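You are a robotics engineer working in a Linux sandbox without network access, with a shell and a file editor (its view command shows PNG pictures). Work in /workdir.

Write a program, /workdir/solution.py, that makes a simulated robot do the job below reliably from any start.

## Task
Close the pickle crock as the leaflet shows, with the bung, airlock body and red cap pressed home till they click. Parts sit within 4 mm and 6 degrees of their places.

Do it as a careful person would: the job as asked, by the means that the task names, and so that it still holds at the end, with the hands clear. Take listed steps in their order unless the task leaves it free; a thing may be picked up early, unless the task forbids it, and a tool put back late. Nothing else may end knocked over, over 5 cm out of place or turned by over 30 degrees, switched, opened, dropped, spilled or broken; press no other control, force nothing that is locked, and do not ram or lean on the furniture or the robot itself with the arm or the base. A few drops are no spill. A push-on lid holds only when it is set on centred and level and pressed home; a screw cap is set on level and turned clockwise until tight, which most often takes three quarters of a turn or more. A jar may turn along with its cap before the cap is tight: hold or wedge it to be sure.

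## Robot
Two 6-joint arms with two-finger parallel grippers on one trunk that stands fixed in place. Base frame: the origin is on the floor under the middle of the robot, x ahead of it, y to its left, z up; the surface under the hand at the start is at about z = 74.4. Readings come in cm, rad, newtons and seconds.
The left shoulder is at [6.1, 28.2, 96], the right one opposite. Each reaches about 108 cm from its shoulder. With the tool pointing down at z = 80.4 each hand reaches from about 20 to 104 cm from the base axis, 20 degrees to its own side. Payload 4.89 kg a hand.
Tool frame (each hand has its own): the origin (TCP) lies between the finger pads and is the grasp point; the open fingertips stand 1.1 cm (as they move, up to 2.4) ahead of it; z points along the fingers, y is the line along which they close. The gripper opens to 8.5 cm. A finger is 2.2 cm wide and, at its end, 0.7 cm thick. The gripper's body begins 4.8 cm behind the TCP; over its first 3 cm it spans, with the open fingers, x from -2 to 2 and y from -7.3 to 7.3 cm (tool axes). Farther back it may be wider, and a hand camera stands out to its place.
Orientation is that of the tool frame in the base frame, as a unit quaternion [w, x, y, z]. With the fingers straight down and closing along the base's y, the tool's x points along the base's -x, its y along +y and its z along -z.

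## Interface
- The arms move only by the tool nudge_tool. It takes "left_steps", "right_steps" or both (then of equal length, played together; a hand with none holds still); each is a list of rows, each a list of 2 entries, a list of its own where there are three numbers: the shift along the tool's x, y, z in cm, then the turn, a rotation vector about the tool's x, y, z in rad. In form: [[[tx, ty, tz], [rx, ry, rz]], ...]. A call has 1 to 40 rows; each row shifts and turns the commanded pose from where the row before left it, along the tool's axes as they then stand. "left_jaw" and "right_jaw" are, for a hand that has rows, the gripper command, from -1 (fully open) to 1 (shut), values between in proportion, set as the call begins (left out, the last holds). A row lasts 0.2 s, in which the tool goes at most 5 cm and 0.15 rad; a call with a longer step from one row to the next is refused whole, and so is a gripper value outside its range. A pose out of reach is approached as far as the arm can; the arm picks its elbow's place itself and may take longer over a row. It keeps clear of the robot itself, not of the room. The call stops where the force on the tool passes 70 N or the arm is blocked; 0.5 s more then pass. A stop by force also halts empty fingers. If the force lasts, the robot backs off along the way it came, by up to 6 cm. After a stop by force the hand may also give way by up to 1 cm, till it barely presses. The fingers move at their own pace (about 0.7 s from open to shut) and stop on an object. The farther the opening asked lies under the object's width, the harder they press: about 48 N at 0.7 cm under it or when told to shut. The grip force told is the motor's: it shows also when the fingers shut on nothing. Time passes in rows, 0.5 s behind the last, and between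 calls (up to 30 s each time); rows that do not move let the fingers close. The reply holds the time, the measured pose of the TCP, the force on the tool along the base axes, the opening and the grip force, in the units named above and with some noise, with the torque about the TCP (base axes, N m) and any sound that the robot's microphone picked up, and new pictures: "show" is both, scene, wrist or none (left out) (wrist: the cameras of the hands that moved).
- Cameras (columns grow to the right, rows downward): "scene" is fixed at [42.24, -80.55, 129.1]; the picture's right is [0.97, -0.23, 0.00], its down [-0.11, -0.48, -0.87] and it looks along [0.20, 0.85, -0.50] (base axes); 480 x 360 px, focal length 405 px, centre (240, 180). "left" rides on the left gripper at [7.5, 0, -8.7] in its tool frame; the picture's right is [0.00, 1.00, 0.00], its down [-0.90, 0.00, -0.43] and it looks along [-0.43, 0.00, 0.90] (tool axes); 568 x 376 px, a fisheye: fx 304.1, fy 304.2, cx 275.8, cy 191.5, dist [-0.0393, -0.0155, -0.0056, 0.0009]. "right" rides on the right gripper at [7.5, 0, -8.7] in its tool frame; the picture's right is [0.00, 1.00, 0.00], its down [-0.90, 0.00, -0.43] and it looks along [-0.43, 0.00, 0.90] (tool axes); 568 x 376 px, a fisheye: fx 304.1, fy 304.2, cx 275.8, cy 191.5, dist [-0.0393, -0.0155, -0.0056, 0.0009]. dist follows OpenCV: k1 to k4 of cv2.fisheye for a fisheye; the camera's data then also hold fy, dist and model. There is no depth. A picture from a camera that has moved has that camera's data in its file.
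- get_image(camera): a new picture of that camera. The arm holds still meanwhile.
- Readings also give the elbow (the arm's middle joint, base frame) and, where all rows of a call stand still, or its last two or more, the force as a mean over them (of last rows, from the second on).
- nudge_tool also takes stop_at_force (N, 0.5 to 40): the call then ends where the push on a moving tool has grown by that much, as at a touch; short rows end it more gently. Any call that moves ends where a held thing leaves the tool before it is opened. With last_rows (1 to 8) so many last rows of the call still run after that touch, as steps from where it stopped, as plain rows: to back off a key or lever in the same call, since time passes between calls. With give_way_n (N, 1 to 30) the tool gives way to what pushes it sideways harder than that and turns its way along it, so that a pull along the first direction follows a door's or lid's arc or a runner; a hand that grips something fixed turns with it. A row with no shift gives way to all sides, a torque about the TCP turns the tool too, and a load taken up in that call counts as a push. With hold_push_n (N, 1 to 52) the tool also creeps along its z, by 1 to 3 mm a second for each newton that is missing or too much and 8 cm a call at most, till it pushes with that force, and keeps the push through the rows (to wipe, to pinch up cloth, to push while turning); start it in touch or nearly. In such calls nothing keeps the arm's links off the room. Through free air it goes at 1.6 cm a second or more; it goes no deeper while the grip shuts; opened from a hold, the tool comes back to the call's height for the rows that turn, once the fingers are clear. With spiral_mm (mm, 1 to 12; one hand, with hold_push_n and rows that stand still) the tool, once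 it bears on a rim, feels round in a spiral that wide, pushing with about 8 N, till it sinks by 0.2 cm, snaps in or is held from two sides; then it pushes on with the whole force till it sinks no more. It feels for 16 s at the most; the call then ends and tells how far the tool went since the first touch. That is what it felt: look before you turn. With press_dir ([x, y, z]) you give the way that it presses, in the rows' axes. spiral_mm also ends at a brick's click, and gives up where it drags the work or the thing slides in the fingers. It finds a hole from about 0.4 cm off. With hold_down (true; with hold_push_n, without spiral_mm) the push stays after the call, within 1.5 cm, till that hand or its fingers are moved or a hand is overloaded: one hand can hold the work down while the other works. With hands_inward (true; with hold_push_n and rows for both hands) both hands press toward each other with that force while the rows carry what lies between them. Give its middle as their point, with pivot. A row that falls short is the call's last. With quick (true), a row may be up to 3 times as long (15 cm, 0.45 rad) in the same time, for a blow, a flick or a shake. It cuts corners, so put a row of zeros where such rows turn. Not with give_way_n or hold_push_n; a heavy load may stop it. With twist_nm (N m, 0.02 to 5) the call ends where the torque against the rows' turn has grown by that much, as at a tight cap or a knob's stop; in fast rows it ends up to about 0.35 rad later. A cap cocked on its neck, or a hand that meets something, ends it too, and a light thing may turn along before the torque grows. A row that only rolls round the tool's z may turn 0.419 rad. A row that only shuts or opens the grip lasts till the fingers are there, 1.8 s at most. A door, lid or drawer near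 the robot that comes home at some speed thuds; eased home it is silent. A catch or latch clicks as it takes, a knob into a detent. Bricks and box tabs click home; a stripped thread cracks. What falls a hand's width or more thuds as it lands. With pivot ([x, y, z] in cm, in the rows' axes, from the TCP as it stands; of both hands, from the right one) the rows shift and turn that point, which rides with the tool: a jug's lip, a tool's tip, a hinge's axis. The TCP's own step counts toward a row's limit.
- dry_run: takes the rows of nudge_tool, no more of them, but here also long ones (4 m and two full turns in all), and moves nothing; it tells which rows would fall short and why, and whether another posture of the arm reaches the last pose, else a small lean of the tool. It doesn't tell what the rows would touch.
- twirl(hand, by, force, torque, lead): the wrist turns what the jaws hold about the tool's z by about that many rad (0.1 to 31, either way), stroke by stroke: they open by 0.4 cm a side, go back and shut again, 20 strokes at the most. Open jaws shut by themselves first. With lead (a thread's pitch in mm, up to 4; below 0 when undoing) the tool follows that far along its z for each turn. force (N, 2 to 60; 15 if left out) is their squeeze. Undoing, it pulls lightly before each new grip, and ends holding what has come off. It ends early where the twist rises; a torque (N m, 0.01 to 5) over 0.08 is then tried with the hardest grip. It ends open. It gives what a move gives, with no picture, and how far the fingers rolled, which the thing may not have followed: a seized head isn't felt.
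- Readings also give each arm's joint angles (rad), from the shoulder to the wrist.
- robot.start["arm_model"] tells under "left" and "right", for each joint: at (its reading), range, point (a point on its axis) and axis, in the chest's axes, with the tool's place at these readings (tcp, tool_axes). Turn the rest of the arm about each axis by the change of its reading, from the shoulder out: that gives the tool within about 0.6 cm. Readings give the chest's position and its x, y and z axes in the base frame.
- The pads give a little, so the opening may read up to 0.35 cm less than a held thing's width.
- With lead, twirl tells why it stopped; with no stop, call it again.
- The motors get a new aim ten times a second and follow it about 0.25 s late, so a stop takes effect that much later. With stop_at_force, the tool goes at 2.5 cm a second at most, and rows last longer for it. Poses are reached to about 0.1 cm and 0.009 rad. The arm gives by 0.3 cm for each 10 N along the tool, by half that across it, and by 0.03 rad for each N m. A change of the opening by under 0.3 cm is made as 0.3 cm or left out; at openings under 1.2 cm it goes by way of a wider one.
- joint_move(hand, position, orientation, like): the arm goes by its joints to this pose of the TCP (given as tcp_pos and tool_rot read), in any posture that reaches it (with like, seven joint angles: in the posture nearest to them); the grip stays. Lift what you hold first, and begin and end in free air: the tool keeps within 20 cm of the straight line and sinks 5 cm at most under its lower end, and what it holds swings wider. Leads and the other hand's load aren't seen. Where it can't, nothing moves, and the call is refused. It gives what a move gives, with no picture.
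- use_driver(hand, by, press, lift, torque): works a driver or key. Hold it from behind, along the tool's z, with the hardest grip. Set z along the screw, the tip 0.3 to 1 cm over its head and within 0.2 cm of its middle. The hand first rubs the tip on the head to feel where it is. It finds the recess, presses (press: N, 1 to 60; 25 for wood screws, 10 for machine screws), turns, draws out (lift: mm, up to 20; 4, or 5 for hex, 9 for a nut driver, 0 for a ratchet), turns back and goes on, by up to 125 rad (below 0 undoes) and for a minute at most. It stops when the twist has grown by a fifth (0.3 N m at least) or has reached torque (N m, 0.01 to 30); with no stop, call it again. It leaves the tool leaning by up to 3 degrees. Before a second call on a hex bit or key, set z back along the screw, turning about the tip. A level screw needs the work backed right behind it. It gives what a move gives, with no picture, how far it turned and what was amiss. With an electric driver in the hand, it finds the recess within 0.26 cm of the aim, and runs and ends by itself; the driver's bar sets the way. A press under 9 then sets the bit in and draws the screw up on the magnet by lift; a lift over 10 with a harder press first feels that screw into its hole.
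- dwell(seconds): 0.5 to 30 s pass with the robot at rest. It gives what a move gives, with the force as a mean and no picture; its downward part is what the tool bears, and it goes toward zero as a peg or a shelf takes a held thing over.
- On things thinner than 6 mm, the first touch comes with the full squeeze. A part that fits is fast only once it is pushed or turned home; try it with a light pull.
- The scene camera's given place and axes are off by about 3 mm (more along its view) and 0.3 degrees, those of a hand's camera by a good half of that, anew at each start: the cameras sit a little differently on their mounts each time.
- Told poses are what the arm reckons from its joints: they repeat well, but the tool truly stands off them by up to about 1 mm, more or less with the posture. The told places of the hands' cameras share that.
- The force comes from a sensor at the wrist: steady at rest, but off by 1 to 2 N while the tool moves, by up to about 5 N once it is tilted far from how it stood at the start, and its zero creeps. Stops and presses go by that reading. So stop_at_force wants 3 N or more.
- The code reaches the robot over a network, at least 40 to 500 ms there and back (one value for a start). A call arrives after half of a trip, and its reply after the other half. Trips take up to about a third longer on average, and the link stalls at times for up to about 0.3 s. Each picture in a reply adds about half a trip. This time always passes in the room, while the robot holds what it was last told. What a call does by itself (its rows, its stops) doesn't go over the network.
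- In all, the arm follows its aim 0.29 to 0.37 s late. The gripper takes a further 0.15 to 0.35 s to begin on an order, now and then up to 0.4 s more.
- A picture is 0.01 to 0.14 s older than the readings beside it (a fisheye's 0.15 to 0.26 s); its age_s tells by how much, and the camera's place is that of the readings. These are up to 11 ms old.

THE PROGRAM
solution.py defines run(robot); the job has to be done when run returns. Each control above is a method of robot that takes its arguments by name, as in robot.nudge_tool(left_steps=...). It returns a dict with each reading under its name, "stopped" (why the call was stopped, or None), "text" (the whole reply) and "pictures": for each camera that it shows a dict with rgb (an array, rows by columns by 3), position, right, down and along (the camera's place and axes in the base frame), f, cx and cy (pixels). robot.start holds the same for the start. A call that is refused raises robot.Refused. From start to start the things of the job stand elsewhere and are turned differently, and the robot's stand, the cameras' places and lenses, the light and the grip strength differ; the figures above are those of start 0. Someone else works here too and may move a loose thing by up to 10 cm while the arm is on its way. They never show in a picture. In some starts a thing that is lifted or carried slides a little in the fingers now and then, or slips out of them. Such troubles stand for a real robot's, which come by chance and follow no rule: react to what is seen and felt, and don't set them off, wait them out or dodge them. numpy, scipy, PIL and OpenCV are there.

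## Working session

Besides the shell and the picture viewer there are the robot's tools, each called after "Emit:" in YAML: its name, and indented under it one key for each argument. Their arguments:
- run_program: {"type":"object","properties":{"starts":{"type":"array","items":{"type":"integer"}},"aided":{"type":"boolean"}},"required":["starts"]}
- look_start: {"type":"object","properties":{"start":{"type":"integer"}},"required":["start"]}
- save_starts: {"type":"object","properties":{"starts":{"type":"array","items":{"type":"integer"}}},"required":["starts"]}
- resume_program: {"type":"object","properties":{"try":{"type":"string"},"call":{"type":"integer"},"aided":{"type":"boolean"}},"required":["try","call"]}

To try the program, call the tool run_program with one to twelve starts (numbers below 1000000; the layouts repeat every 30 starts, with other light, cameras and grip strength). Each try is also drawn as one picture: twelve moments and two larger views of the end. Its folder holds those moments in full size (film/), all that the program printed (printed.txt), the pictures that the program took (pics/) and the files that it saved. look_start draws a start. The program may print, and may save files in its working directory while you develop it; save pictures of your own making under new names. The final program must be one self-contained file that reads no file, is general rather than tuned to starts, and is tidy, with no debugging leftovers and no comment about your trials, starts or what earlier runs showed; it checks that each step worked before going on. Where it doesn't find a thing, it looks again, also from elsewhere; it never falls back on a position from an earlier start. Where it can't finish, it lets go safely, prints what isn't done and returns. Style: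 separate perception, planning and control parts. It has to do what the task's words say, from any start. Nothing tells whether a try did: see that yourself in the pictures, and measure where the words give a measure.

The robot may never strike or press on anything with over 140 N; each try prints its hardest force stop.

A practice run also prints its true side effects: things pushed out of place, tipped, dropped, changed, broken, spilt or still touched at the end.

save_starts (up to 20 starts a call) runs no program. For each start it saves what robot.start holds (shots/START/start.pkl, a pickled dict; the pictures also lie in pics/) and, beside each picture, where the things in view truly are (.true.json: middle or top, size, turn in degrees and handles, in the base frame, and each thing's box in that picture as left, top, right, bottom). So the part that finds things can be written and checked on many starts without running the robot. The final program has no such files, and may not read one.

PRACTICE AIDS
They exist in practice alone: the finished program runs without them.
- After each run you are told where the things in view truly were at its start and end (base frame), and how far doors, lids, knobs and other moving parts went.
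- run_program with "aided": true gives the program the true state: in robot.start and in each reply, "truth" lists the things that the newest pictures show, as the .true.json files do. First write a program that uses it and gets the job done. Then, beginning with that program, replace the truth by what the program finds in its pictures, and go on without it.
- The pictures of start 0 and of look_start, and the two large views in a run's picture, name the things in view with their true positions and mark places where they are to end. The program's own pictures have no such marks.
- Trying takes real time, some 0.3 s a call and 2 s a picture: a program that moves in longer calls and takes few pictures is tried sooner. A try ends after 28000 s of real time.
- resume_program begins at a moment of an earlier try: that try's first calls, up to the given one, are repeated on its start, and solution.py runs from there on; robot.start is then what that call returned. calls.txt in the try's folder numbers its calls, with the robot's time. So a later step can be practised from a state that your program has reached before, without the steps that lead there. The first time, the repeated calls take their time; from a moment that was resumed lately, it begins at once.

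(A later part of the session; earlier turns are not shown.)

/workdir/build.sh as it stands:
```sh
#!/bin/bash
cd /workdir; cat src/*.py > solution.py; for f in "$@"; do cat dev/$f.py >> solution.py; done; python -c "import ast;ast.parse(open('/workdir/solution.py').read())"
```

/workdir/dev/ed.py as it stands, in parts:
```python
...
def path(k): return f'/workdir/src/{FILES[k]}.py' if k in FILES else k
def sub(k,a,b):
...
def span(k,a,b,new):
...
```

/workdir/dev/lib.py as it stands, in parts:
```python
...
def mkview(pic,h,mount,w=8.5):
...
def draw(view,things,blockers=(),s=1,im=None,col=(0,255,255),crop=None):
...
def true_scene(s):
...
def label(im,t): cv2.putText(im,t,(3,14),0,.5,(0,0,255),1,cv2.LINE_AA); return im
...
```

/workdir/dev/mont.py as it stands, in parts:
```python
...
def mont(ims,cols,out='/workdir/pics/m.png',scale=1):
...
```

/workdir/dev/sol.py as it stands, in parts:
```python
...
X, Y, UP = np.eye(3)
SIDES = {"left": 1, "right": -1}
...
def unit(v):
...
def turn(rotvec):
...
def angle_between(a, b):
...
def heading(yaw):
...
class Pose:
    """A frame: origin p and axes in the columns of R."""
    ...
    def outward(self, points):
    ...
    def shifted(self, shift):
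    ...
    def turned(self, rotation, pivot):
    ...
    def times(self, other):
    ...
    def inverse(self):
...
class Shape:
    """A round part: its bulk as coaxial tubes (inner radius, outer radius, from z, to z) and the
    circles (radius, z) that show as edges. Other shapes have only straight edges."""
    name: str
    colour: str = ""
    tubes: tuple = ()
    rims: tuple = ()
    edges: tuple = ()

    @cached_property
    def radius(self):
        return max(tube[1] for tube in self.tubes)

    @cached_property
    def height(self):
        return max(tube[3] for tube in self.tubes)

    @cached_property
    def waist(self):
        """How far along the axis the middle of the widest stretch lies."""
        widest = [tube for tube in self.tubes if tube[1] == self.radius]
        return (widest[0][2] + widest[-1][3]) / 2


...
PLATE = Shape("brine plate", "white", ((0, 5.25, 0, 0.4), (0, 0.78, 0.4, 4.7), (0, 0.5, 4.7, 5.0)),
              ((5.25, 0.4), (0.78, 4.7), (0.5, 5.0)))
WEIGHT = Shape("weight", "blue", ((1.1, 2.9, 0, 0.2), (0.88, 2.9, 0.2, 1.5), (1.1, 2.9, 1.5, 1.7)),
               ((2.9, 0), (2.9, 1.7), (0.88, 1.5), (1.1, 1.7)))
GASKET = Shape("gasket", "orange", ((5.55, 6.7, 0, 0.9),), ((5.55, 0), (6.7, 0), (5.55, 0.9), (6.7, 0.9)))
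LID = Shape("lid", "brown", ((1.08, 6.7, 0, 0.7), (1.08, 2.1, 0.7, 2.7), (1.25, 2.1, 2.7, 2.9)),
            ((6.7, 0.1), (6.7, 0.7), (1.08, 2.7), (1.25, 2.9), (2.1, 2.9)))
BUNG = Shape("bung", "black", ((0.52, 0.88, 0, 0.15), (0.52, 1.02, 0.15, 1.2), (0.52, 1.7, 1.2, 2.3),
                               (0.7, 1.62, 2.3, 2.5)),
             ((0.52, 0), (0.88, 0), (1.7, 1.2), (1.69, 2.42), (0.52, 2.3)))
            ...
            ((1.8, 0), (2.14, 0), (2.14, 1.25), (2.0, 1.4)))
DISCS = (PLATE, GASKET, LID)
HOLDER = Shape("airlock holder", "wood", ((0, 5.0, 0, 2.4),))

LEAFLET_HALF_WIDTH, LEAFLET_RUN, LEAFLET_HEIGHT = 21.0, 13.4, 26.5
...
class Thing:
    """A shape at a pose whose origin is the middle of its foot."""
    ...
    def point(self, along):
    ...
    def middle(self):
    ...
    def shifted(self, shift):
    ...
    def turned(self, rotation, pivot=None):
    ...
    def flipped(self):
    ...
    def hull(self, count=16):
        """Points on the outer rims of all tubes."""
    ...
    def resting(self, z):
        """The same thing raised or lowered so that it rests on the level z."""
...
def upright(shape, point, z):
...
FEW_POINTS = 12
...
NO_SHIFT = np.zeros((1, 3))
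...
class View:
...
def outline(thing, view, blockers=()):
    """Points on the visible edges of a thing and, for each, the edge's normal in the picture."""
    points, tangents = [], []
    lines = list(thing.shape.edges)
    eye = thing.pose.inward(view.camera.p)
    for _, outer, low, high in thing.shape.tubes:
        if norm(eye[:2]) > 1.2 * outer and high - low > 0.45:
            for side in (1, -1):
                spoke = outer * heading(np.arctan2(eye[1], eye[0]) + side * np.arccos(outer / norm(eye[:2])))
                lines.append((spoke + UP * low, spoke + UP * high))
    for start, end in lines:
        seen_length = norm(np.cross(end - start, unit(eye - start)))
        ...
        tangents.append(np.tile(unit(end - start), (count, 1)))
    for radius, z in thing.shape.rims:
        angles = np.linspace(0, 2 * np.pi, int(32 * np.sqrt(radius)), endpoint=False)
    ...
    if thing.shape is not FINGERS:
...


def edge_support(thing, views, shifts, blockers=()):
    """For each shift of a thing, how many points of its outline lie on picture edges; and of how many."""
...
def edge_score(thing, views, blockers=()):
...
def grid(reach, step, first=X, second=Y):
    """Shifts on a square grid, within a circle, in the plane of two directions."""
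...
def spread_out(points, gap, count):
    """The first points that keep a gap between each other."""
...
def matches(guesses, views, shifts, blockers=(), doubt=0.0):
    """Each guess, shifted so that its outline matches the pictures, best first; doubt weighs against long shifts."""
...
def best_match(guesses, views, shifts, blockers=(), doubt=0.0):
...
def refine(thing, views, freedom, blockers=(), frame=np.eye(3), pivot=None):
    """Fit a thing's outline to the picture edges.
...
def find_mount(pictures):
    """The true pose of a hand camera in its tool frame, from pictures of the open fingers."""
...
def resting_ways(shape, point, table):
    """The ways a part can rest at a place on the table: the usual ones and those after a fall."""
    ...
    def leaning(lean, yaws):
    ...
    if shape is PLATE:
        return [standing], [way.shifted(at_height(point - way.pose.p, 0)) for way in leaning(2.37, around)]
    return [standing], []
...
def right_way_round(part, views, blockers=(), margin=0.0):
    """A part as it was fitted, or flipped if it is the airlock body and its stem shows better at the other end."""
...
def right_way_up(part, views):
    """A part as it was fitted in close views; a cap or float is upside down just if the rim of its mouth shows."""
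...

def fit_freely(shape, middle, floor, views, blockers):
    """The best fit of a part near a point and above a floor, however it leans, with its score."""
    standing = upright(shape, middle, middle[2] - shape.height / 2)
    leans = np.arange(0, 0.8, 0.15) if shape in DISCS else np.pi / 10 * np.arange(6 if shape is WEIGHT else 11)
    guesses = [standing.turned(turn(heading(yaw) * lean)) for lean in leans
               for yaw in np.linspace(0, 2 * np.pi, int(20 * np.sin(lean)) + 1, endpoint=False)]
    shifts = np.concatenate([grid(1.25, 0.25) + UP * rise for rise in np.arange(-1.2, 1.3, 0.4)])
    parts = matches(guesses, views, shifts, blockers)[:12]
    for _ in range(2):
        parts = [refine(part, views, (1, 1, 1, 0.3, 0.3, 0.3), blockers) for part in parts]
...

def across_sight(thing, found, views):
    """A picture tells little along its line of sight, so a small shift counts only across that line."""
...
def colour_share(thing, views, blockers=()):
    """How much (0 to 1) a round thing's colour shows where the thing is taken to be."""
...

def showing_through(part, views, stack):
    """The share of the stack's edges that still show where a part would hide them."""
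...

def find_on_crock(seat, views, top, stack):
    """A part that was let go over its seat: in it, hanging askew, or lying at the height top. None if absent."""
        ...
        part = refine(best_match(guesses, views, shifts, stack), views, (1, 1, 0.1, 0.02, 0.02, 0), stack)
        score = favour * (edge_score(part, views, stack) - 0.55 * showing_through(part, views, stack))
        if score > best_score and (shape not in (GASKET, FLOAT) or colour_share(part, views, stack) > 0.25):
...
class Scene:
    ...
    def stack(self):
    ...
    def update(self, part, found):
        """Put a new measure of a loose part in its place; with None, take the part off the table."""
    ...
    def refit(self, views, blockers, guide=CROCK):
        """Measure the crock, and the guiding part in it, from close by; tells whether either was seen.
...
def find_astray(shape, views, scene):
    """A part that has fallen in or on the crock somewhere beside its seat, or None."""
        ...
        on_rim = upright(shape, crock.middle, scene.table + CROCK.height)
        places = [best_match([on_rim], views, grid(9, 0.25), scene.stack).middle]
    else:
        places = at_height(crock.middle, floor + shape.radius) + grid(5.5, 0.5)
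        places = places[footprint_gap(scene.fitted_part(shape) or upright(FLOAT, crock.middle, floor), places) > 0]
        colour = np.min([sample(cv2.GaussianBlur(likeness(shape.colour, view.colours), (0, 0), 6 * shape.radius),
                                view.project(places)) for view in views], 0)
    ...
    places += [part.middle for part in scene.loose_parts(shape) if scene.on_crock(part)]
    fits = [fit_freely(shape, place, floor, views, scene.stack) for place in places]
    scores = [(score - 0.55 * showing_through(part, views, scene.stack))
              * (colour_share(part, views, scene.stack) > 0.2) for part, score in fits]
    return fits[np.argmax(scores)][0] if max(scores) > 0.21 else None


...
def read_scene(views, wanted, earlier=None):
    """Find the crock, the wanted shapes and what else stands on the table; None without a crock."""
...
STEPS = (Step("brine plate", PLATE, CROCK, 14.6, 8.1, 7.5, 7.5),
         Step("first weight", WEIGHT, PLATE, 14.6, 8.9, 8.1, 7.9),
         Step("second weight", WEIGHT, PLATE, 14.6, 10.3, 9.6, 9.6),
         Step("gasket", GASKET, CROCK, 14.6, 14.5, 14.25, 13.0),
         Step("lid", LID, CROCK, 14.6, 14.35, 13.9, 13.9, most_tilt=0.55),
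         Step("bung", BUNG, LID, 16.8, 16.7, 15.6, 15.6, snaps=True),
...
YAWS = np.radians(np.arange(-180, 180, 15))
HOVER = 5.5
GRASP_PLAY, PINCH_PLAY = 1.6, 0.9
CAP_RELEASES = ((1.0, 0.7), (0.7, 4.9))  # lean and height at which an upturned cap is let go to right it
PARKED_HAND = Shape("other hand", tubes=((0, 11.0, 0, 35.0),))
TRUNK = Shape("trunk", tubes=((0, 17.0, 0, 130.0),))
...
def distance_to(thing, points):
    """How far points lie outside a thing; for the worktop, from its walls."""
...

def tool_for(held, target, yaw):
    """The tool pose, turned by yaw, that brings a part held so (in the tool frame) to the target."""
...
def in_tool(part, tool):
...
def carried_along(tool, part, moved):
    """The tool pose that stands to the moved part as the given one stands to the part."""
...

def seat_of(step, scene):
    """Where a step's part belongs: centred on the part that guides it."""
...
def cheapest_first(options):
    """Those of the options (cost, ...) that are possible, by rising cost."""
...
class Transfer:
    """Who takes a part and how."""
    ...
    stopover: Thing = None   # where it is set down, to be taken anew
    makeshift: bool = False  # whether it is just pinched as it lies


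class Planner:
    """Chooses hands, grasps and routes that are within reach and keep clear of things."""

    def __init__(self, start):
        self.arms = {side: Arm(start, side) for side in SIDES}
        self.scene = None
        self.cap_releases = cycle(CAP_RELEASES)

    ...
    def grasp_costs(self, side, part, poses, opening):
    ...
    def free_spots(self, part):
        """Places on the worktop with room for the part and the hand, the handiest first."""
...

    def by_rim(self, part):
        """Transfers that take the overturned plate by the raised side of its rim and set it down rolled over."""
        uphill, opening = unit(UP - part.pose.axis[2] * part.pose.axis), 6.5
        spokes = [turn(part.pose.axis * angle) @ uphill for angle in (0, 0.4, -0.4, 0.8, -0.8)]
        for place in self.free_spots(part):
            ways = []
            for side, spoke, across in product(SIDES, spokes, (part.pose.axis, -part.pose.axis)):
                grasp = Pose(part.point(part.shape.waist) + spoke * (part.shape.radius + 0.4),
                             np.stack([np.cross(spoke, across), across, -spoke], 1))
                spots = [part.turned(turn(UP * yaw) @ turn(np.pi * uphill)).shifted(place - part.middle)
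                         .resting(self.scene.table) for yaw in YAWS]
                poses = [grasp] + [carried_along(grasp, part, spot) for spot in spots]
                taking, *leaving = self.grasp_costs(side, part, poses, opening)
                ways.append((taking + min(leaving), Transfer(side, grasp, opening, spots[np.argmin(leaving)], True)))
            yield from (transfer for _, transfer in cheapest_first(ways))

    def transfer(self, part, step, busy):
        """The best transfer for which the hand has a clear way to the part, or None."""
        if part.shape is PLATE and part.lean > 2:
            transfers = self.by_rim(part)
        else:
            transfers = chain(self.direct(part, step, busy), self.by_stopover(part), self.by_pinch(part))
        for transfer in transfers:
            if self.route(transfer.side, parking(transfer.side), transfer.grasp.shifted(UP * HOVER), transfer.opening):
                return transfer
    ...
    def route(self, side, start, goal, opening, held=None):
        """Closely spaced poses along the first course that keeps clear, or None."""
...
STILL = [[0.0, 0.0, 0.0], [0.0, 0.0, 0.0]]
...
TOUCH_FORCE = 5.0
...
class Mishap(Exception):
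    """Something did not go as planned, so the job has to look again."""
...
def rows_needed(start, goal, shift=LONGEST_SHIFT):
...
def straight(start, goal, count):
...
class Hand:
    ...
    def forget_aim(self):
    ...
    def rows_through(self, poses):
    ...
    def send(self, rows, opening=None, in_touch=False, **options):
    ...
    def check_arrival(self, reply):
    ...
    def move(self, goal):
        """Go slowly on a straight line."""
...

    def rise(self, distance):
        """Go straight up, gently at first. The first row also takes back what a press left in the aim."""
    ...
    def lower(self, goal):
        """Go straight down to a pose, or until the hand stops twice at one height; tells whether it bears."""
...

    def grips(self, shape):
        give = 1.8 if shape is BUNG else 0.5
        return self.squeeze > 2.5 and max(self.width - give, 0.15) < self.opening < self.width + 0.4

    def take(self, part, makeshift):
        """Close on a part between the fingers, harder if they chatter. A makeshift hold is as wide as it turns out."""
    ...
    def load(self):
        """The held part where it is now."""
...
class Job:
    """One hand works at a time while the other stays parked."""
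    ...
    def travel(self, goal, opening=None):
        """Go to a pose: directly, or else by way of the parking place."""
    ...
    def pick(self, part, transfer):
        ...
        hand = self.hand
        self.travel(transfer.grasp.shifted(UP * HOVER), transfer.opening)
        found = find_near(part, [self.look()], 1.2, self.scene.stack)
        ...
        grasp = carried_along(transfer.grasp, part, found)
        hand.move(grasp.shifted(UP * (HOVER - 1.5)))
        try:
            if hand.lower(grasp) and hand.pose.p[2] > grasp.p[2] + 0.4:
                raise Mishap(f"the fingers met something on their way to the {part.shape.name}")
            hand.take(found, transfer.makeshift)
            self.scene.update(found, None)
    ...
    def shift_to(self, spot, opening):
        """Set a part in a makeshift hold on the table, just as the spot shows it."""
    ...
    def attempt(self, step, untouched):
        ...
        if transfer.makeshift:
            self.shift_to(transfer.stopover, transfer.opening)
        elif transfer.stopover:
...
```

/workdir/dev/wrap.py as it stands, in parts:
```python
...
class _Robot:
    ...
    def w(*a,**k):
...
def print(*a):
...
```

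```bash
cd /workdir; cp solution.py dev/final_candidate2.py; cd dev; ls ../runs/036_start840009/pics | grep -v "json\|scene" | head -24 | tr '\n' ' '; cat > /tmp/p.py <<'E'
from lib import *
import os
d='/workdir/runs/036_start840009/pics/'
N=[f[:-4] for f in sorted(os.listdir(d)) if f.endswith('png') and 'scene' not in f and os.path.exists(d+f[:3]+'_scene.png')][2:]
print(N[:14])
mont([label(cv2.imread(d+n+'.png')[20:340,116:436].copy(),n) for n in N[:8]],4)
E
./py
```

```text
000_left.png 000_right.png 001_left.png 001_right.png 002_left.png 002_right.png 003_left.png 003_right.png 005_left.png 005_right.png 009_left.png 017_left.png 020_left.png 022_left.png 025_left.png 025_right.png 026_left.png 026_right.png 028_left.png 028_right.png 029_left.png 029_right.png 034_left.png 037_left.png ['009_left', '017_left', '020_left', '022_left', '034_left', '037_left', '039_left', '041_left', '043_left', '045_left', '047_left', '049_left', '060_left', '062_left']
```

View /workdir/pics/m.png

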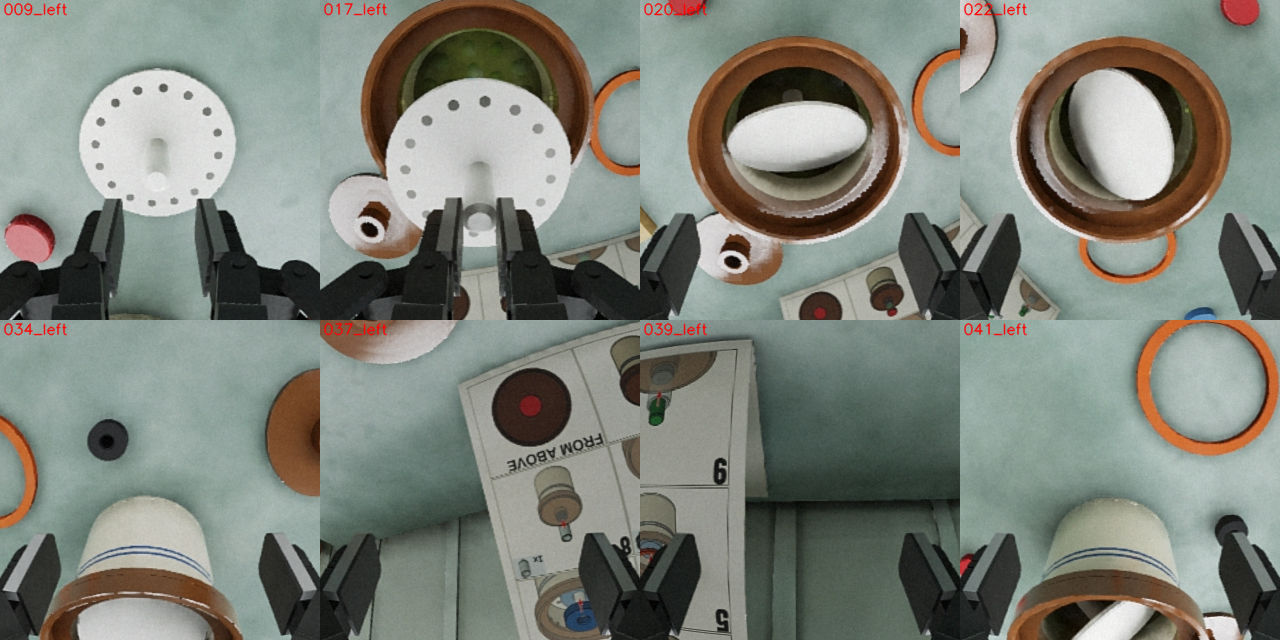

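```bash
cd /workdir/dev; cat inject.py; echo ----; cat f1.py; cat ed.py
```

```text
# ---------------- dev fault injection (never part of the final file) ----------------
_F={'plan':None}
def _fault(job,kind):
    if _F['plan'] is None:
        _F['rng']=rng=np.random.default_rng(int(job.robot.start['pictures']['scene']['rgb'].sum())+SALT)
        _F['plan']={k:rng.choice(v) for k,v in FAULTS.items()}
    k=job.steps[0].name.split()[-1] if job.steps[0].name.split()[-1] in FAULTS else job.steps[0].name
    if _F['plan'].get(k)==kind:
        del _F['plan'][k]; print('INJECT',kind,k); return True
_travel=Job.travel
def _t(self,goal,opening=None):
    h=self.hand
    if h.held and _fault(self,'drop'):
        P=self.planner.route(h.side,h.aim,goal,h.opening,h.held)
        h.follow(P[:max(2,int(len(P)*_F['rng'].uniform(.3,1.05)))]); h.send([STILL],h.opening+1.5)
    if h.held and _fault(self,'crock'):
        self.scene.move_crock(self.scene.crock.shifted(heading(_F['rng'].uniform(0,7))*_F['rng'].uniform(2,10)))
        step=self.steps[0]; goal=sighting(step,tool_for(h.held,seat_of(step,self.scene),yaw_of(goal)))
    if h.held and _fault(self,'flip'):
        for yaw in _F['rng'].permutation(YAWS):
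            p=Pose(h.aim.p+UP*5,tool_rotation(yaw,_F['rng'].choice([-1,1])*_F['rng'].uniform(1.5,1.9)))
            if self.planner.clearance(h.side,[p],6)[0]>1 and self.planner.route(h.side,h.aim,p,6,h.held):
                _travel(self,p); h.send([STILL],h.opening+1.5)
    _travel(self,goal,opening)
Job.travel=_t
_setin=Job.set_in
def _si(self,step):
    h=self.hand
    if _fault(self,'askew'):
        s=self.line_up(step).shifted(heading(_F['rng'].uniform(0,7))*_F['rng'].uniform(.5,1.2))
        h.move(s.shifted(UP*(step.clear-step.home+1.5))); h.lower(s); h.send([STILL],h.opening+1.0,in_touch=True)
    return _setin(self,step)
Job.set_in=_si
_ph=Hand.press_home
def _p(self):
    if not (self.held and _fault(_S['job'],'nopress')): _ph(self)
Hand.press_home=_p
----
SALT=2
FAULTS={'plate':['drop','none'],'weight':['askew','none'],'gasket':['drop','none'],'bung':['drop','none'],'cap':['drop'],'float':['askew','none'],'body':['askew','none']}
FILES={'a':'a_head','b':'b_view','c':'c_find','d':'d_plan','e':'e_control','f':'f_job'}
def path(k): return f'/workdir/src/{FILES[k]}.py' if k in FILES else k
def sub(k,a,b):
    s=open(path(k)).read(); assert s.count(a)==1,(k,a,s.count(a)); open(path(k),'w').write(s.replace(a,b))
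def span(k,a,b,new):
    s=open(path(k)).read(); assert s.count(a)==1,(k,a,s.count(a)); i=s.index(a); j=s.index(b,i+1) if b else len(s); open(path(k),'w').write(s[:i]+new+s[j:])
```

```bash
cd /workdir/dev; cat > /tmp/p.py <<'E'
from ed import *
sub('c','''def fit_freely(shape, middle, floor, views, blockers):
    """The best fit of a part near a point and above a floor, however it leans, with its score."""
    standing = upright(shape, middle, middle[2] - shape.height / 2)
    leans = np.arange(0, 0.8, 0.15) if shape in DISCS else np.pi / 10 * np.arange(6 if shape is WEIGHT else 11)
    guesses = [standing.turned(turn(heading(yaw) * lean)) for lean in leans
               for yaw in np.linspace(0, 2 * np.pi, int(20 * np.sin(lean)) + 1, endpoint=False)]
    shifts = np.concatenate([grid(1.25, 0.25) + UP * rise for rise in np.arange(-1.2, 1.3, 0.4)])
    parts = matches(guesses, views, shifts, blockers)[:12]
''','''def leaning_ways(shape, middle):
    """A part at a point, in all the ways that it may lean after a fall."""
    standing = upright(shape, middle, middle[2] - shape.height / 2)
    leans = np.arange(0, 0.8, 0.15) if shape in DISCS else np.pi / 10 * np.arange(6 if shape is WEIGHT else 11)
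    if shape is PLATE:
        leans = [*leans, *(OVERTURNED + np.array([-0.15, 0, 0.15, 0.3]))]
    return [standing.turned(turn(heading(yaw) * lean)) for lean in leans
            for yaw in np.linspace(0, 2 * np.pi, int(20 * np.sin(lean)) + 1, endpoint=False)]


def fit_freely(shape, middle, floor, views, blockers):
    """The best fit of a part near a point and above a floor, however it leans, with its score."""
    shifts = np.concatenate([grid(1.25, 0.25) + UP * rise for rise in np.arange(-1.2, 1.3, 0.4)])
    parts = matches(leaning_ways(shape, middle), views, shifts, blockers)[:12]
''')
sub('c','''        places = [best_match([on_rim], views, grid(9, 0.25), scene.stack).middle]
''','''        places = [best_match([on_rim], views, grid(9, 0.25), scene.stack).middle]
        if shape is PLATE:
            inside = [way.resting(floor) for way in leaning_ways(shape, crock.middle)]
            places += spread_out([way.middle for way in matches(inside, views, grid(3, 0.25), scene.stack)], 1.5, 3)
''')
sub('c','leaning(2.37, around)','leaning(OVERTURNED, around)')
sub('a','DISCS = (PLATE, GASKET, LID)\n','DISCS = (PLATE, GASKET, LID)\nOVERTURNED = 2.37  # the lean of the plate when it rests on its rim and the tip of its stem\n')
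E
./py; cat > pl1.py <<'E'
from lib import *
d='036_start840009'
def pic(n):
    p=json.load(open(f'/workdir/runs/{d}/pics/{n}.json')); p['rgb']=np.ascontiguousarray(cv2.imread(f'/workdir/runs/{d}/pics/{n}.png')[...,::-1]); return p
M={h:find_mount([pic(f'{k}_{h}') for k in '000 001 002 003 005'.split()]) for h in SIDES}
SV=[mkview(pic(f'{k}_{h}'),h,M[h]) for h in SIDES for k in '000 001 002 003 005'.split()]
sc=read_scene(SV,[s.shape for s in STEPS][1:])
V=[mkview(pic(n),'left',M['left']) for n in ('020_left','022_left')]
sc.refit(V,[])
E
cat > /tmp/p.py <<'E'
from pl1 import *
base=PLATE.rims; ims=[]
for extra in ((),((5.1,0),),((5.0,0),)):
    object.__setattr__(PLATE,'rims',base+extra)
    t=time.time(); p=find_astray(PLATE,V,sc)
    print(extra,p and (p.middle,np.degrees(p.lean),p.bottom-sc.table,edge_score(p,V,sc.stack),colour_share(p,V,sc.stack),'flipped',edge_score(refine(p.flipped(),V,(1,1,1,.3,.3,.3),sc.stack),V,sc.stack)),round(time.time()-t,1))
    if p and extra==((5.1,0),): ims=[draw(v,[p],sc.stack,s=3,crop=600) for v in V]
mont(ims,2)
E
./py
```

```text
() (array([70.6  ,  3.632, 83.289]), np.float64(136.24837608118048), np.float64(7.411950451645623), np.float64(0.5297560034406379), np.float64(0.5867286196155269), 'flipped', np.float64(0.3032378069449944)) 5.9
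((5.1, 0),) None 7.9
((5.0, 0),) None 7.7Traceback (most recent call last):
  File "/tmp/p.py", line 8, in <module>
    mont(ims,2)
    ~~~~^^^^^^^
  File "/workdir/dev/mont.py", line 5, in mont
    h=max(i.shape[0] for i in ims);w=max(i.shape[1] for i in ims)
ValueError: max() iterable argument is empty
```

View /workdir/pics/m.png

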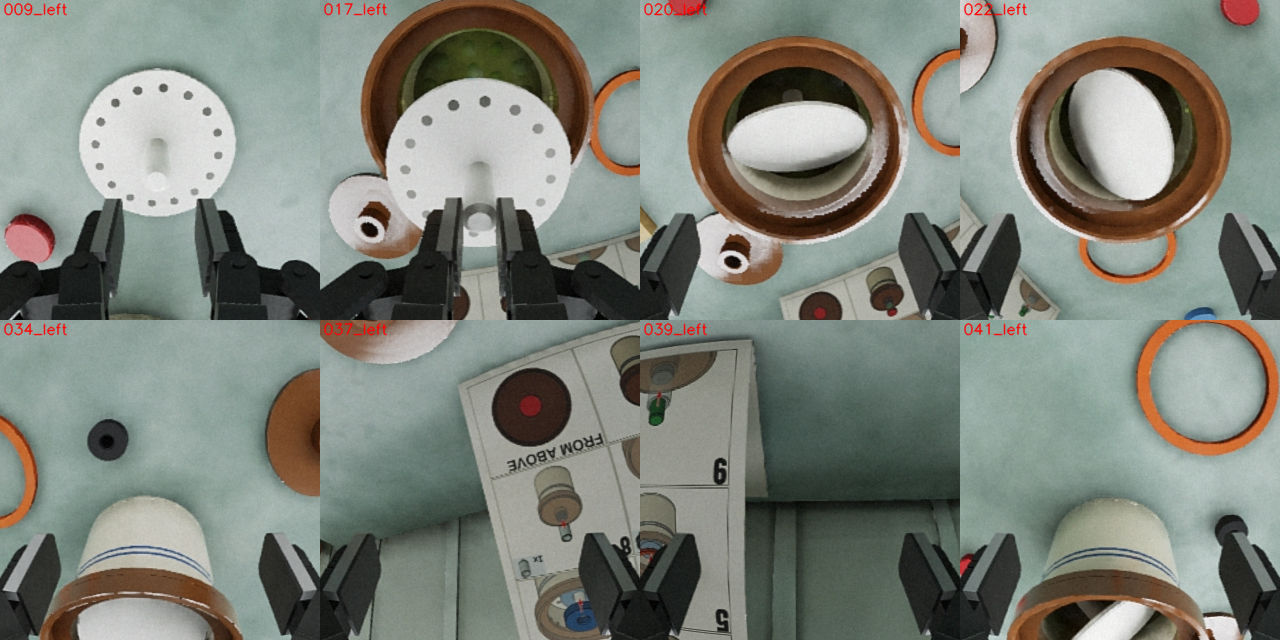

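```bash
cd /workdir/dev; cat > /tmp/p.py <<'E'
from ed import *
sub('c','''            for yaw in np.linspace(0, 2 * np.pi, int(20 * np.sin(lean)) + 1, endpoint=False)]''','''            for yaw in np.linspace(0, 2 * np.pi, int(max(20, 8 * shape.radius) * np.sin(lean)) + 1, endpoint=False)]''')
sub('c','scene.stack)], 1.5, 3)','scene.stack)], 1.5, 2)')
sub('d','''    makeshift: bool = False  # whether it is just pinched as it lies
''','''    makeshift: bool = False  # whether it is just pinched as it lies
    run_in: float = 0.0      # how far the hand moves along its fingers after it has come down

    def arrival(self, grasp):
        return grasp.shifted(-self.run_in * grasp.axis)

    @property
    def hover(self):
        return self.arrival(self.grasp).shifted(UP * HOVER)
''')
span('d','    def by_rim(self, part):','    def transfer(self','''    def by_rim(self, part):
        """Transfers that take the overturned plate by the raised side of its rim and set it down rolled over."""
        axis = part.pose.axis
        uphill = unit(UP - axis[2] * axis)
        grasps = []
        for angle, steeper, across in product((0, 0.4, -0.4, 0.8, -0.8), (0, 0.2), (axis, -axis)):
            spoke = turn(axis * angle) @ uphill
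            rim = part.point(part.shape.waist) + spoke * part.shape.radius
            grasp = Pose(rim + spoke * 0.6, np.stack([np.cross(spoke, across), across, -spoke], 1))
            grasps.append((steeper, grasp.turned(turn(np.cross(axis, spoke) * steeper), rim - spoke)))
        options = cheapest_first((self.grasp_costs(side, part, [grasp], RIM_OPENING)[0] + 15 * steeper, side, grasp)
                                 for side in SIDES for steeper, grasp in grasps)
        for place in self.free_spots(part):
            spots = [part.turned(turn(UP * yaw) @ turn(np.pi * uphill)).shifted(place - part.middle)
                     .resting(self.scene.table) for yaw in YAWS]
            ways = []
            for cost, side, grasp in options:
                costs = self.grasp_costs(side, part, [carried_along(grasp, part, spot) for spot in spots], RIM_RELEASE)
                ways.append((cost + costs.min(), Transfer(side, grasp, RIM_OPENING, spots[costs.argmin()], True, 2.5)))
            yield from (transfer for _, transfer in cheapest_first(ways))

''')
sub('d','GRASP_PLAY, PINCH_PLAY = 1.6, 0.9\n','GRASP_PLAY, PINCH_PLAY = 1.6, 0.9\nRIM_OPENING, RIM_RELEASE = 1.6, 6.5\n')
sub('d','transfer.grasp.shifted(UP * HOVER), transfer.opening):','transfer.hover, transfer.opening):')
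sub('f','self.travel(transfer.grasp.shifted(UP * HOVER), transfer.opening)','self.travel(transfer.hover, transfer.opening)')
sub('f','''        hand.move(grasp.shifted(UP * (HOVER - 1.5)))
        try:
            if hand.lower(grasp) and hand.pose.p[2] > grasp.p[2] + 0.4:
                raise Mishap(f"the fingers met something on their way to the {part.shape.name}")
''','''        arrival = transfer.arrival(grasp)
        hand.move(arrival.shifted(UP * (HOVER - 1.5)))
        try:
            if hand.lower(arrival) and hand.pose.p[2] > arrival.p[2] + 0.4:
                raise Mishap(f"the fingers met something on their way to the {part.shape.name}")
            if transfer.run_in:
                hand.creep(grasp)
''')
sub('f','self.shift_to(transfer.stopover, transfer.opening)','self.shift_to(transfer.stopover, RIM_RELEASE if transfer.run_in else transfer.opening)')
sub('e','''    def rise(self, distance):''','''    def creep(self, goal):
        """Go very slowly on a straight line, and give up at a touch."""
        rows = self.rows_through(straight(self.aim, goal, rows_needed(self.aim, goal, 0.35)))
        self.check_arrival(self.send(rows, in_touch=True, stop_at_force=2 * TOUCH_FORCE))

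    def rise(self, distance):''')
E
./py; cat > /tmp/p.py <<'E'
from pl1 import *
orig=sol.leaning_ways
for ph in (0,.05,.11,.16):
    sol.leaning_ways=lambda s,m:[w.turned(turn(UP*ph)) for w in orig(s,m)]
    t=time.time(); p=find_astray(PLATE,V,sc); print(ph,p and (p.middle,round(np.degrees(p.lean))),round(time.time()-t,1))
sol.leaning_ways=orig; rng=np.random.default_rng(0); out=[]
for s in range(300,330):
    S,start=true_scene(s); P=Planner(start); P.scene=S; S.loose=[t for t in S.loose if t.shape is not PLATE]
    yaw=rng.uniform(0,7); off=rng.uniform(-1.2,1.0)
    q=upright(PLATE,S.crock.middle,0).turned(turn(UP*yaw)@turn(Y*OVERTURNED)); q=q.shifted(S.crock.middle-q.point(.2)+heading(yaw)*off).resting(S.table+7.5); S.loose.append(q)
    t=time.time(); tr=P.transfer(q,STEPS[0],'left'); ok=None
    if tr:
        held=in_tool(q,tr.grasp); S.update(q,None); ok=bool(P.route(tr.side,tr.grasp.shifted(UP*HOVER),tr.stopover.pose.times(held.pose.inverse()).shifted(UP*HOVER/2),.4,held))
    out.append(f"{s}:x{S.crock.middle[0]:.0f},y{np.degrees(yaw)%360:.0f},o{off:.1f}->"+(f"{tr.side[0]},{np.degrees(angle_between(tr.grasp.axis,-UP)):.0f},{ok}" if tr else 'NONE'))
print(*out,sep='  ')
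E
./py
```

```text
0 (array([70.607,  3.634, 83.274]), 136) 8.8
0.05 (array([71.031,  3.084, 83.864]), 168) 8.8
0.11 (array([70.6  ,  3.638, 83.328]), 136) 8.6
0.16 (array([70.601,  3.635, 83.301]), 136) 8.8
300:x68,y255,o-0.6->l,34,True  301:x83,y16,o-1.2->NONE  302:x76,y326,o0.8->NONE  303:x68,y243,o0.4->l,34,True  304:x67,y218,o0.9->NONE  305:x66,y327,o-1.2->r,34,True  306:x58,y344,o-1.1->r,34,True  307:x78,y293,o-0.8->NONE  308:x74,y346,o-0.0->NONE  309:x72,y120,o-0.3->r,34,True  310:x63,y11,o-0.9->l,34,True  311:x57,y269,o0.2->l,34,True  312:x84,y247,o-0.4->r,34,True  313:x55,y40,o1.0->NONE  314:x53,y275,o0.2->l,34,True  315:x70,y276,o-0.3->r,34,True  316:x62,y54,o0.4->l,34,True  317:x63,y211,o-0.5->l,34,True  318:x74,y195,o0.8->NONE  319:x81,y15,o-0.4->NONE  320:x67,y229,o-0.5->l,34,True  321:x75,y238,o-0.5->l,34,True  322:x64,y157,o0.8->NONE  323:x80,y91,o0.2->l,34,True  324:x84,y34,o0.6->NONE  325:x77,y316,o-0.7->NONE  326:x77,y352,o-1.1->NONE  327:x84,y135,o-0.9->l,34,True  328:x70,y181,o0.6->r,34,True  329:x74,y93,o-1.1->r,34,True
```

```bash
cd /workdir/dev; cp /tmp/p.py pl2.py; cat > /tmp/p.py <<'E'
from ed import *
span('c','def fit_freely(','def across_sight','''def best_free_fit(guesses, shifts, floor, views, blockers):
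    """The best fit above a floor that starts from some guesses and is free in every way, with its score."""
    parts = matches(guesses, views, shifts, blockers)[:12]
    for _ in range(2):
        parts = [refine(part, views, (1, 1, 1, 0.3, 0.3, 0.3), blockers) for part in parts]
    scores = [edge_score(part, views, blockers) * (part.bottom > floor - 0.4) for part in parts]
    return right_way_up(right_way_round(parts[np.argmax(scores)], views, blockers, 0.1), views), max(scores)


def fit_freely(shape, middle, floor, views, blockers):
    """The best fit of a part near a point and above a floor, however it leans, with its score."""
    shifts = np.concatenate([grid(1.25, 0.25) + UP * rise for rise in np.arange(-1.2, 1.3, 0.4)])
    return best_free_fit(leaning_ways(shape, middle), shifts, floor, views, blockers)


''')
span('c','''        if shape is PLATE:
            inside =''','    else:\n        places = at_height','')
sub('c','''    fits = [fit_freely(shape, place, floor, views, scene.stack) for place in places]
''','''    fits = [fit_freely(shape, place, floor, views, scene.stack) for place in places]
    for low, high in ((0.25, 1), (2, 3)) if shape is PLATE else ():
        inside = [way.resting(floor) for way in leaning_ways(shape, crock.middle) if low < way.lean < high]
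        fits.append(best_free_fit(inside, grid(3, 0.25), floor, views, scene.stack))
''')
span('d','    def by_rim(self, part):','    def transfer(self','''    def by_rim(self, part):
        """Transfers that take the overturned plate by the raised side of its rim and set it down rolled over."""
        uphill = unit(UP - part.pose.axis[2] * part.pose.axis)
        options = cheapest_first((self.grasp_costs(side, part, [grasp], opening)[0] + risk, side, grasp, opening)
                                 for side in SIDES for risk, opening, grasp in rim_grasps(part, uphill))
        for place in self.free_spots(part):
            spots = [part.turned(turn(UP * yaw) @ turn(np.pi * uphill)).shifted(place - part.middle)
                     .resting(self.scene.table) for yaw in YAWS]
            ways = []
            for cost, side, grasp, opening in options:
                to_tool = flat_on_pads(in_tool(part, grasp)).pose.inverse()
                costs = self.grasp_costs(side, part, [spot.pose.times(to_tool) for spot in spots], RIM_RELEASE)
                ways.append((cost + costs.min(), Transfer(side, grasp, opening, spots[costs.argmin()], True, True)))
            yield from (transfer for _, transfer in cheapest_first(ways))

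''')
sub('d','''def tool_for(held, target, yaw):''','''def rim_grasps(part, uphill):
    """Holds on the faces of a leaning disc, as (risk, opening, tool pose); the fingers may be steeper than it is."""
    axis = part.pose.axis
    for angle, steeper, across in product((0, 0.4, -0.4, 0.8, -0.8), (0, 0.15, 0.3, 0.45), (axis, -axis)):
        spoke = turn(axis * angle) @ uphill
        grasp = Pose(part.point(part.shape.waist) + spoke * (part.shape.radius + 0.6),
                     np.stack([np.cross(spoke, across), across, -spoke], 1))
        grasp = grasp.turned(turn(np.cross(axis, spoke) * steeper), grasp.outward(RIM_BITE))
        yield 25 * steeper, 1.5 + 1.8 * steeper, grasp


def tool_for(held, target, yaw):''')
sub('d','''def seat_of(step, scene):''','''def flat_on_pads(held):
    """A disc in the tool frame as it sits once the pads have closed on its faces."""
    return held.turned(turn(np.cross(held.pose.axis, Y * np.sign(held.pose.axis[1]))), RIM_BITE)


def seat_of(step, scene):''')
sub('d','RIM_OPENING, RIM_RELEASE = 1.6, 6.5\n','RIM_BITE, RIM_RUN_IN, RIM_RELEASE = UP * 1.5, 2.5, 6.5\n')
span('d','    run_in: float = 0.0','    @property\n    def hover','''    by_rim: bool = False     # whether the fingers slide over its rim

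    def arrival(self, grasp):
        """Where the hand comes down for a grasp: on it, or just short of the rim."""
        return grasp.shifted(-RIM_RUN_IN * self.by_rim * grasp.axis)

''')
sub('f','''            if transfer.run_in:
                hand.creep(grasp)
            hand.take(found, transfer.makeshift)
''','''            if transfer.by_rim:
                hand.take_by_rim(found, grasp)
            else:
                hand.take(found, transfer.makeshift)
''')
sub('f','RIM_RELEASE if transfer.run_in else','RIM_RELEASE if transfer.by_rim else')
span('e','    def creep(self, goal):','    def rise(self','')
sub('e','''    @property
    def load(self):''','''    def take_by_rim(self, part, grasp):
        """Slide the fingers over a disc's rim, backing out at a touch, and close them on its faces."""
        start = self.aim
        rows = self.rows_through(straight(start, grasp, rows_needed(start, grasp, 0.35)))
        if self.send(rows, in_touch=True, stop_at_force=2 * TOUCH_FORCE)["stopped"]:
            self.forget_aim()
            self.move(start)
            raise Mishap(f"the fingers met something on their way to the {part.shape.name}")
        self.take(part, makeshift=True)
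        self.held = flat_on_pads(self.held)

    @property
    def load(self):''')
sub('e','give = 1.8 if shape is BUNG else 0.5','give = 1.8 if shape in (BUNG, PLATE) else 0.5')
sub('e','''    def grips(self, shape):
''','''    def grips(self, shape):
        """Whether the fingers hold the part; the bung gives, and the plate's rim settles flat between the pads."""
''')
E
./py; ./py pl2.py; cd ..; awk 'length>120' src/*.py
```

```text
0 (array([70.607,  3.634, 83.274]), 136) 4.5
0.05 (array([71.033,  3.055, 83.861]), 168) 4.7
0.11 (array([70.6  ,  3.638, 83.328]), 136) 5.4
0.16 (array([70.601,  3.635, 83.301]), 136) 5.3
300:x68,y255,o-0.6->l,37,True  301:x83,y16,o-1.2->l,27,True  302:x76,y326,o0.8->NONE  303:x68,y243,o0.4->l,37,True  304:x67,y218,o0.9->NONE  305:x66,y327,o-1.2->r,37,True  306:x58,y344,o-1.1->r,37,True  307:x78,y293,o-0.8->l,29,True  308:x74,y346,o-0.0->r,20,True  309:x72,y120,o-0.3->r,37,True  310:x63,y11,o-0.9->l,37,True  311:x57,y269,o0.2->r,37,True  312:x84,y247,o-0.4->r,37,True  313:x55,y40,o1.0->NONE  314:x53,y275,o0.2->l,37,True  315:x70,y276,o-0.3->r,37,True  316:x62,y54,o0.4->l,37,True  317:x63,y211,o-0.5->l,37,True  318:x74,y195,o0.8->NONE  319:x81,y15,o-0.4->l,27,True  320:x67,y229,o-0.5->l,37,True  321:x75,y238,o-0.5->l,37,True  322:x64,y157,o0.8->NONE  323:x80,y91,o0.2->l,37,True  324:x84,y34,o0.6->NONE  325:x77,y316,o-0.7->r,29,True  326:x77,y352,o-1.1->l,27,True  327:x84,y135,o-0.9->l,37,True  328:x70,y181,o0.6->r,29,True  329:x74,y93,o-1.1->r,37,True
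```

```bash
cd /workdir/dev; cat > /tmp/p.py <<'E'
from pl1 import *
floor=sc.table+7.5
for ph in (0,.05):
    inside=[w.turned(turn(UP*ph)).resting(floor) for w in leaning_ways(PLATE,sc.crock.middle) if w.lean>2]
    parts=matches(inside,V,grid(3,.25),sc.stack)[:6]
    for p in parts:
        q=p; o=[]
        for _ in range(4): q=refine(q,V,(1,1,1,.3,.3,.3),sc.stack); o.append(f'{edge_score(q,V,sc.stack):.2f}/{np.degrees(q.lean):.0f}/{q.bottom-floor:.1f}')
        print(ph,p.middle.round(1),round(np.degrees(p.lean)),round(edge_score(p,V,sc.stack),2),o,f'{showing_through(q,V,sc.stack):.2f} {colour_share(q,V,sc.stack):.2f} {distance_to(sc.crock,q.hull(32)).min():.2f}')
E
./py
```

```text
0 [70.6  3.6 83.4] 136 0.35 ['0.53/136/-0.1', '0.53/136/-0.1', '0.54/136/-0.1', '0.54/136/-0.1'] 0.05 0.59 -0.11
0 [71.1  2.9 83.5] 144 0.32 ['0.41/145/0.3', '0.46/146/0.2', '0.46/146/0.2', '0.48/146/0.2'] 0.26 0.68 -0.40
0 [72.1  3.4 83.5] 144 0.3 ['0.32/139/0.0', '0.33/135/-0.1', '0.34/133/-0.3', '0.34/133/-0.3'] 0.37 0.44 -0.28
0 [71.4  3.6 83.5] 144 0.31 ['0.44/146/0.1', '0.45/146/0.1', '0.44/146/0.1', '0.44/146/0.2'] 0.26 0.68 -0.29
0 [70.4  2.4 83.7] 153 0.31 ['0.47/165/-0.1', '0.47/168/0.0', '0.47/167/0.0', '0.47/168/0.1'] 0.38 0.77 0.05
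0 [72.6  3.4 83.7] 153 0.28 ['0.26/148/0.3', '0.26/149/0.3', '0.25/149/0.3', '0.25/149/0.3'] 0.40 0.75 -0.11
0.05 [72.4  2.6 83.4] 136 0.32 ['0.35/140/0.1', '0.35/140/0.1', '0.35/141/0.1', '0.35/141/0.1'] 0.38 0.74 -0.17
0.05 [71.6  3.9 83.5] 144 0.32 ['0.39/145/0.2', '0.41/145/0.2', '0.41/145/0.2', '0.42/145/0.2'] 0.26 0.67 -0.30
0.05 [71.9  2.9 83.5] 144 0.3 ['0.30/145/-0.1', '0.30/145/-0.3', '0.30/144/-0.3', '0.30/144/-0.4'] 0.37 0.70 -0.36
0.05 [72.6  2.9 83.4] 136 0.28 ['0.32/135/-0.1', '0.33/135/-0.0', '0.32/134/-0.2', '0.32/132/-0.4'] 0.37 0.38 -0.42
0.05 [70.1  2.9 83.7] 153 0.3 ['0.48/166/-0.0', '0.50/168/0.1', '0.49/169/0.1', '0.50/169/0.1'] 0.39 0.77 0.12
0.05 [72.9  3.9 83.5] 144 0.25 ['0.28/149/-0.2', '0.26/147/-0.2', '0.26/146/-0.1', '0.28/147/-0.2'] 0.38 0.60 -0.23
```

```bash
cd /workdir/dev; cat > /tmp/p.py <<'E'
from pl1 import *
p=find_astray(PLATE,V,sc)
for r in (5.0,5.1,5.17,5.25,5.32):
    print(r,[round(edge_score(Thing(Shape('r',rims=((r,z),)),p.pose),V,sc.stack),2) for z in (-.1,0,.1,.2)])
from ed import *
sub('a','''    edges: tuple = ()

''','''    edges: tuple = ()
    rims_below: tuple = ()  # circles that show from underneath only

''')
sub('a','((5.25, 0.4), (0.78, 4.7), (0.5, 5.0)))','((5.25, 0.4), (0.78, 4.7), (0.5, 5.0)), rims_below=((5.22, 0),))')
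sub('b','for radius, z in thing.shape.rims:','for radius, z in thing.shape.rims + (thing.shape.rims_below if eye[2] < 0 else ()):')
sub('c','''    scores = [edge_score(part, views, blockers) * (part.bottom > floor - 0.4) for part in parts]
''','''    scores = [solid_score(part, views, blockers) * (part.bottom > floor - 0.4) for part in parts]
''')
span('c','def showing_through(','def find_on_crock','')
sub('c','def leaning_ways(','''def solid_score(part, views, stack):
    """A part's edge score, lessened by the share of the stack's edges that still show where it would hide them."""
    sums = np.zeros(2)
    for thing in stack:
        others = [other for other in stack if other is not thing]
        for blockers, sign in ((others, 1), (others + [part], -1)):
            sums += sign * np.hstack(edge_support(thing, views, NO_SHIFT, blockers))
    return edge_score(part, views, stack) - 0.55 * sums[0] / (sums[1] + FEW_POINTS)


def leaning_ways(''')
sub('c','favour * (edge_score(part, views, stack) - 0.55 * showing_through(part, views, stack))','favour * solid_score(part, views, stack)')
span('c','    for low, high in ((0.25, 1), (2, 3))','    return fits[np.argmax(scores)][0] if','''    if shape is PLATE:
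        aslant = [way.resting(floor) for way in leaning_ways(shape, crock.middle) if 0.25 < way.lean < 1]
        overturned = resting_ways(shape, crock.middle, floor)[1]
        fits += [best_free_fit(ways, grid(2.6, 0.2), floor, views, scene.stack) for ways in (aslant, overturned)]
    scores = [score * (colour_share(part, views, scene.stack) > 0.2) for part, score in fits]
''')
E
./py; grep -c showing_through wrap.py; cat > /tmp/p.py <<'E'
from pl1 import *
orig=sol.resting_ways
for ph in (0,.03,.06,.09,.12,.15):
    sol.resting_ways=lambda s,m,f:[[w.turned(turn(UP*ph)) for w in g] for g in orig(s,m,f)]
    t=time.time(); p=find_astray(PLATE,V,sc); print(ph,p and (p.middle,round(np.degrees(p.lean)),round(solid_score(p,V,sc.stack),2)),round(time.time()-t,1))
E
./py; cat > pdrop.py <<'E'

# dev: let the plate go where it is sighted over the crock
_ch=Job.check_hold; _D=[]
def _c(self,view):
    r=_ch(self,view)
    if not _D:
        _D.append(1); h=self.hand; print('INJECT plate drop'); h.send([STILL],h.opening+1.5)
    return r
Job.check_hold=_c
STEPS=STEPS[:1]
E
cd ..; ./build.sh wrap pdrop
```

```text
5.0 [np.float64(0.31), np.float64(0.19), np.float64(0.07), np.float64(0.06)]
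5.1 [np.float64(0.31), np.float64(0.31), np.float64(0.15), np.float64(0.11)]
5.17 [np.float64(0.24), np.float64(0.36), np.float64(0.29), np.float64(0.17)]
5.25 [np.float64(0.18), np.float64(0.37), np.float64(0.43), np.float64(0.28)]
5.32 [np.float64(0.16), np.float64(0.38), np.float64(0.47), np.float64(0.39)]
0
0 (array([70.567,  3.674, 83.341]), 136, np.float64(0.45)) 6.0
0.03 (array([70.559,  3.671, 83.342]), 136, np.float64(0.45)) 5.9
0.06 (array([70.56 ,  3.664, 83.355]), 136, np.float64(0.45)) 5.9
0.09 (array([70.55 ,  3.658, 83.371]), 136, np.float64(0.45)) 6.0
0.12 (array([70.542,  3.646, 83.382]), 136, np.float64(0.45)) 7.1
0.15 (array([70.547,  3.647, 83.374]), 136, np.float64(0.45)) 7.3
```

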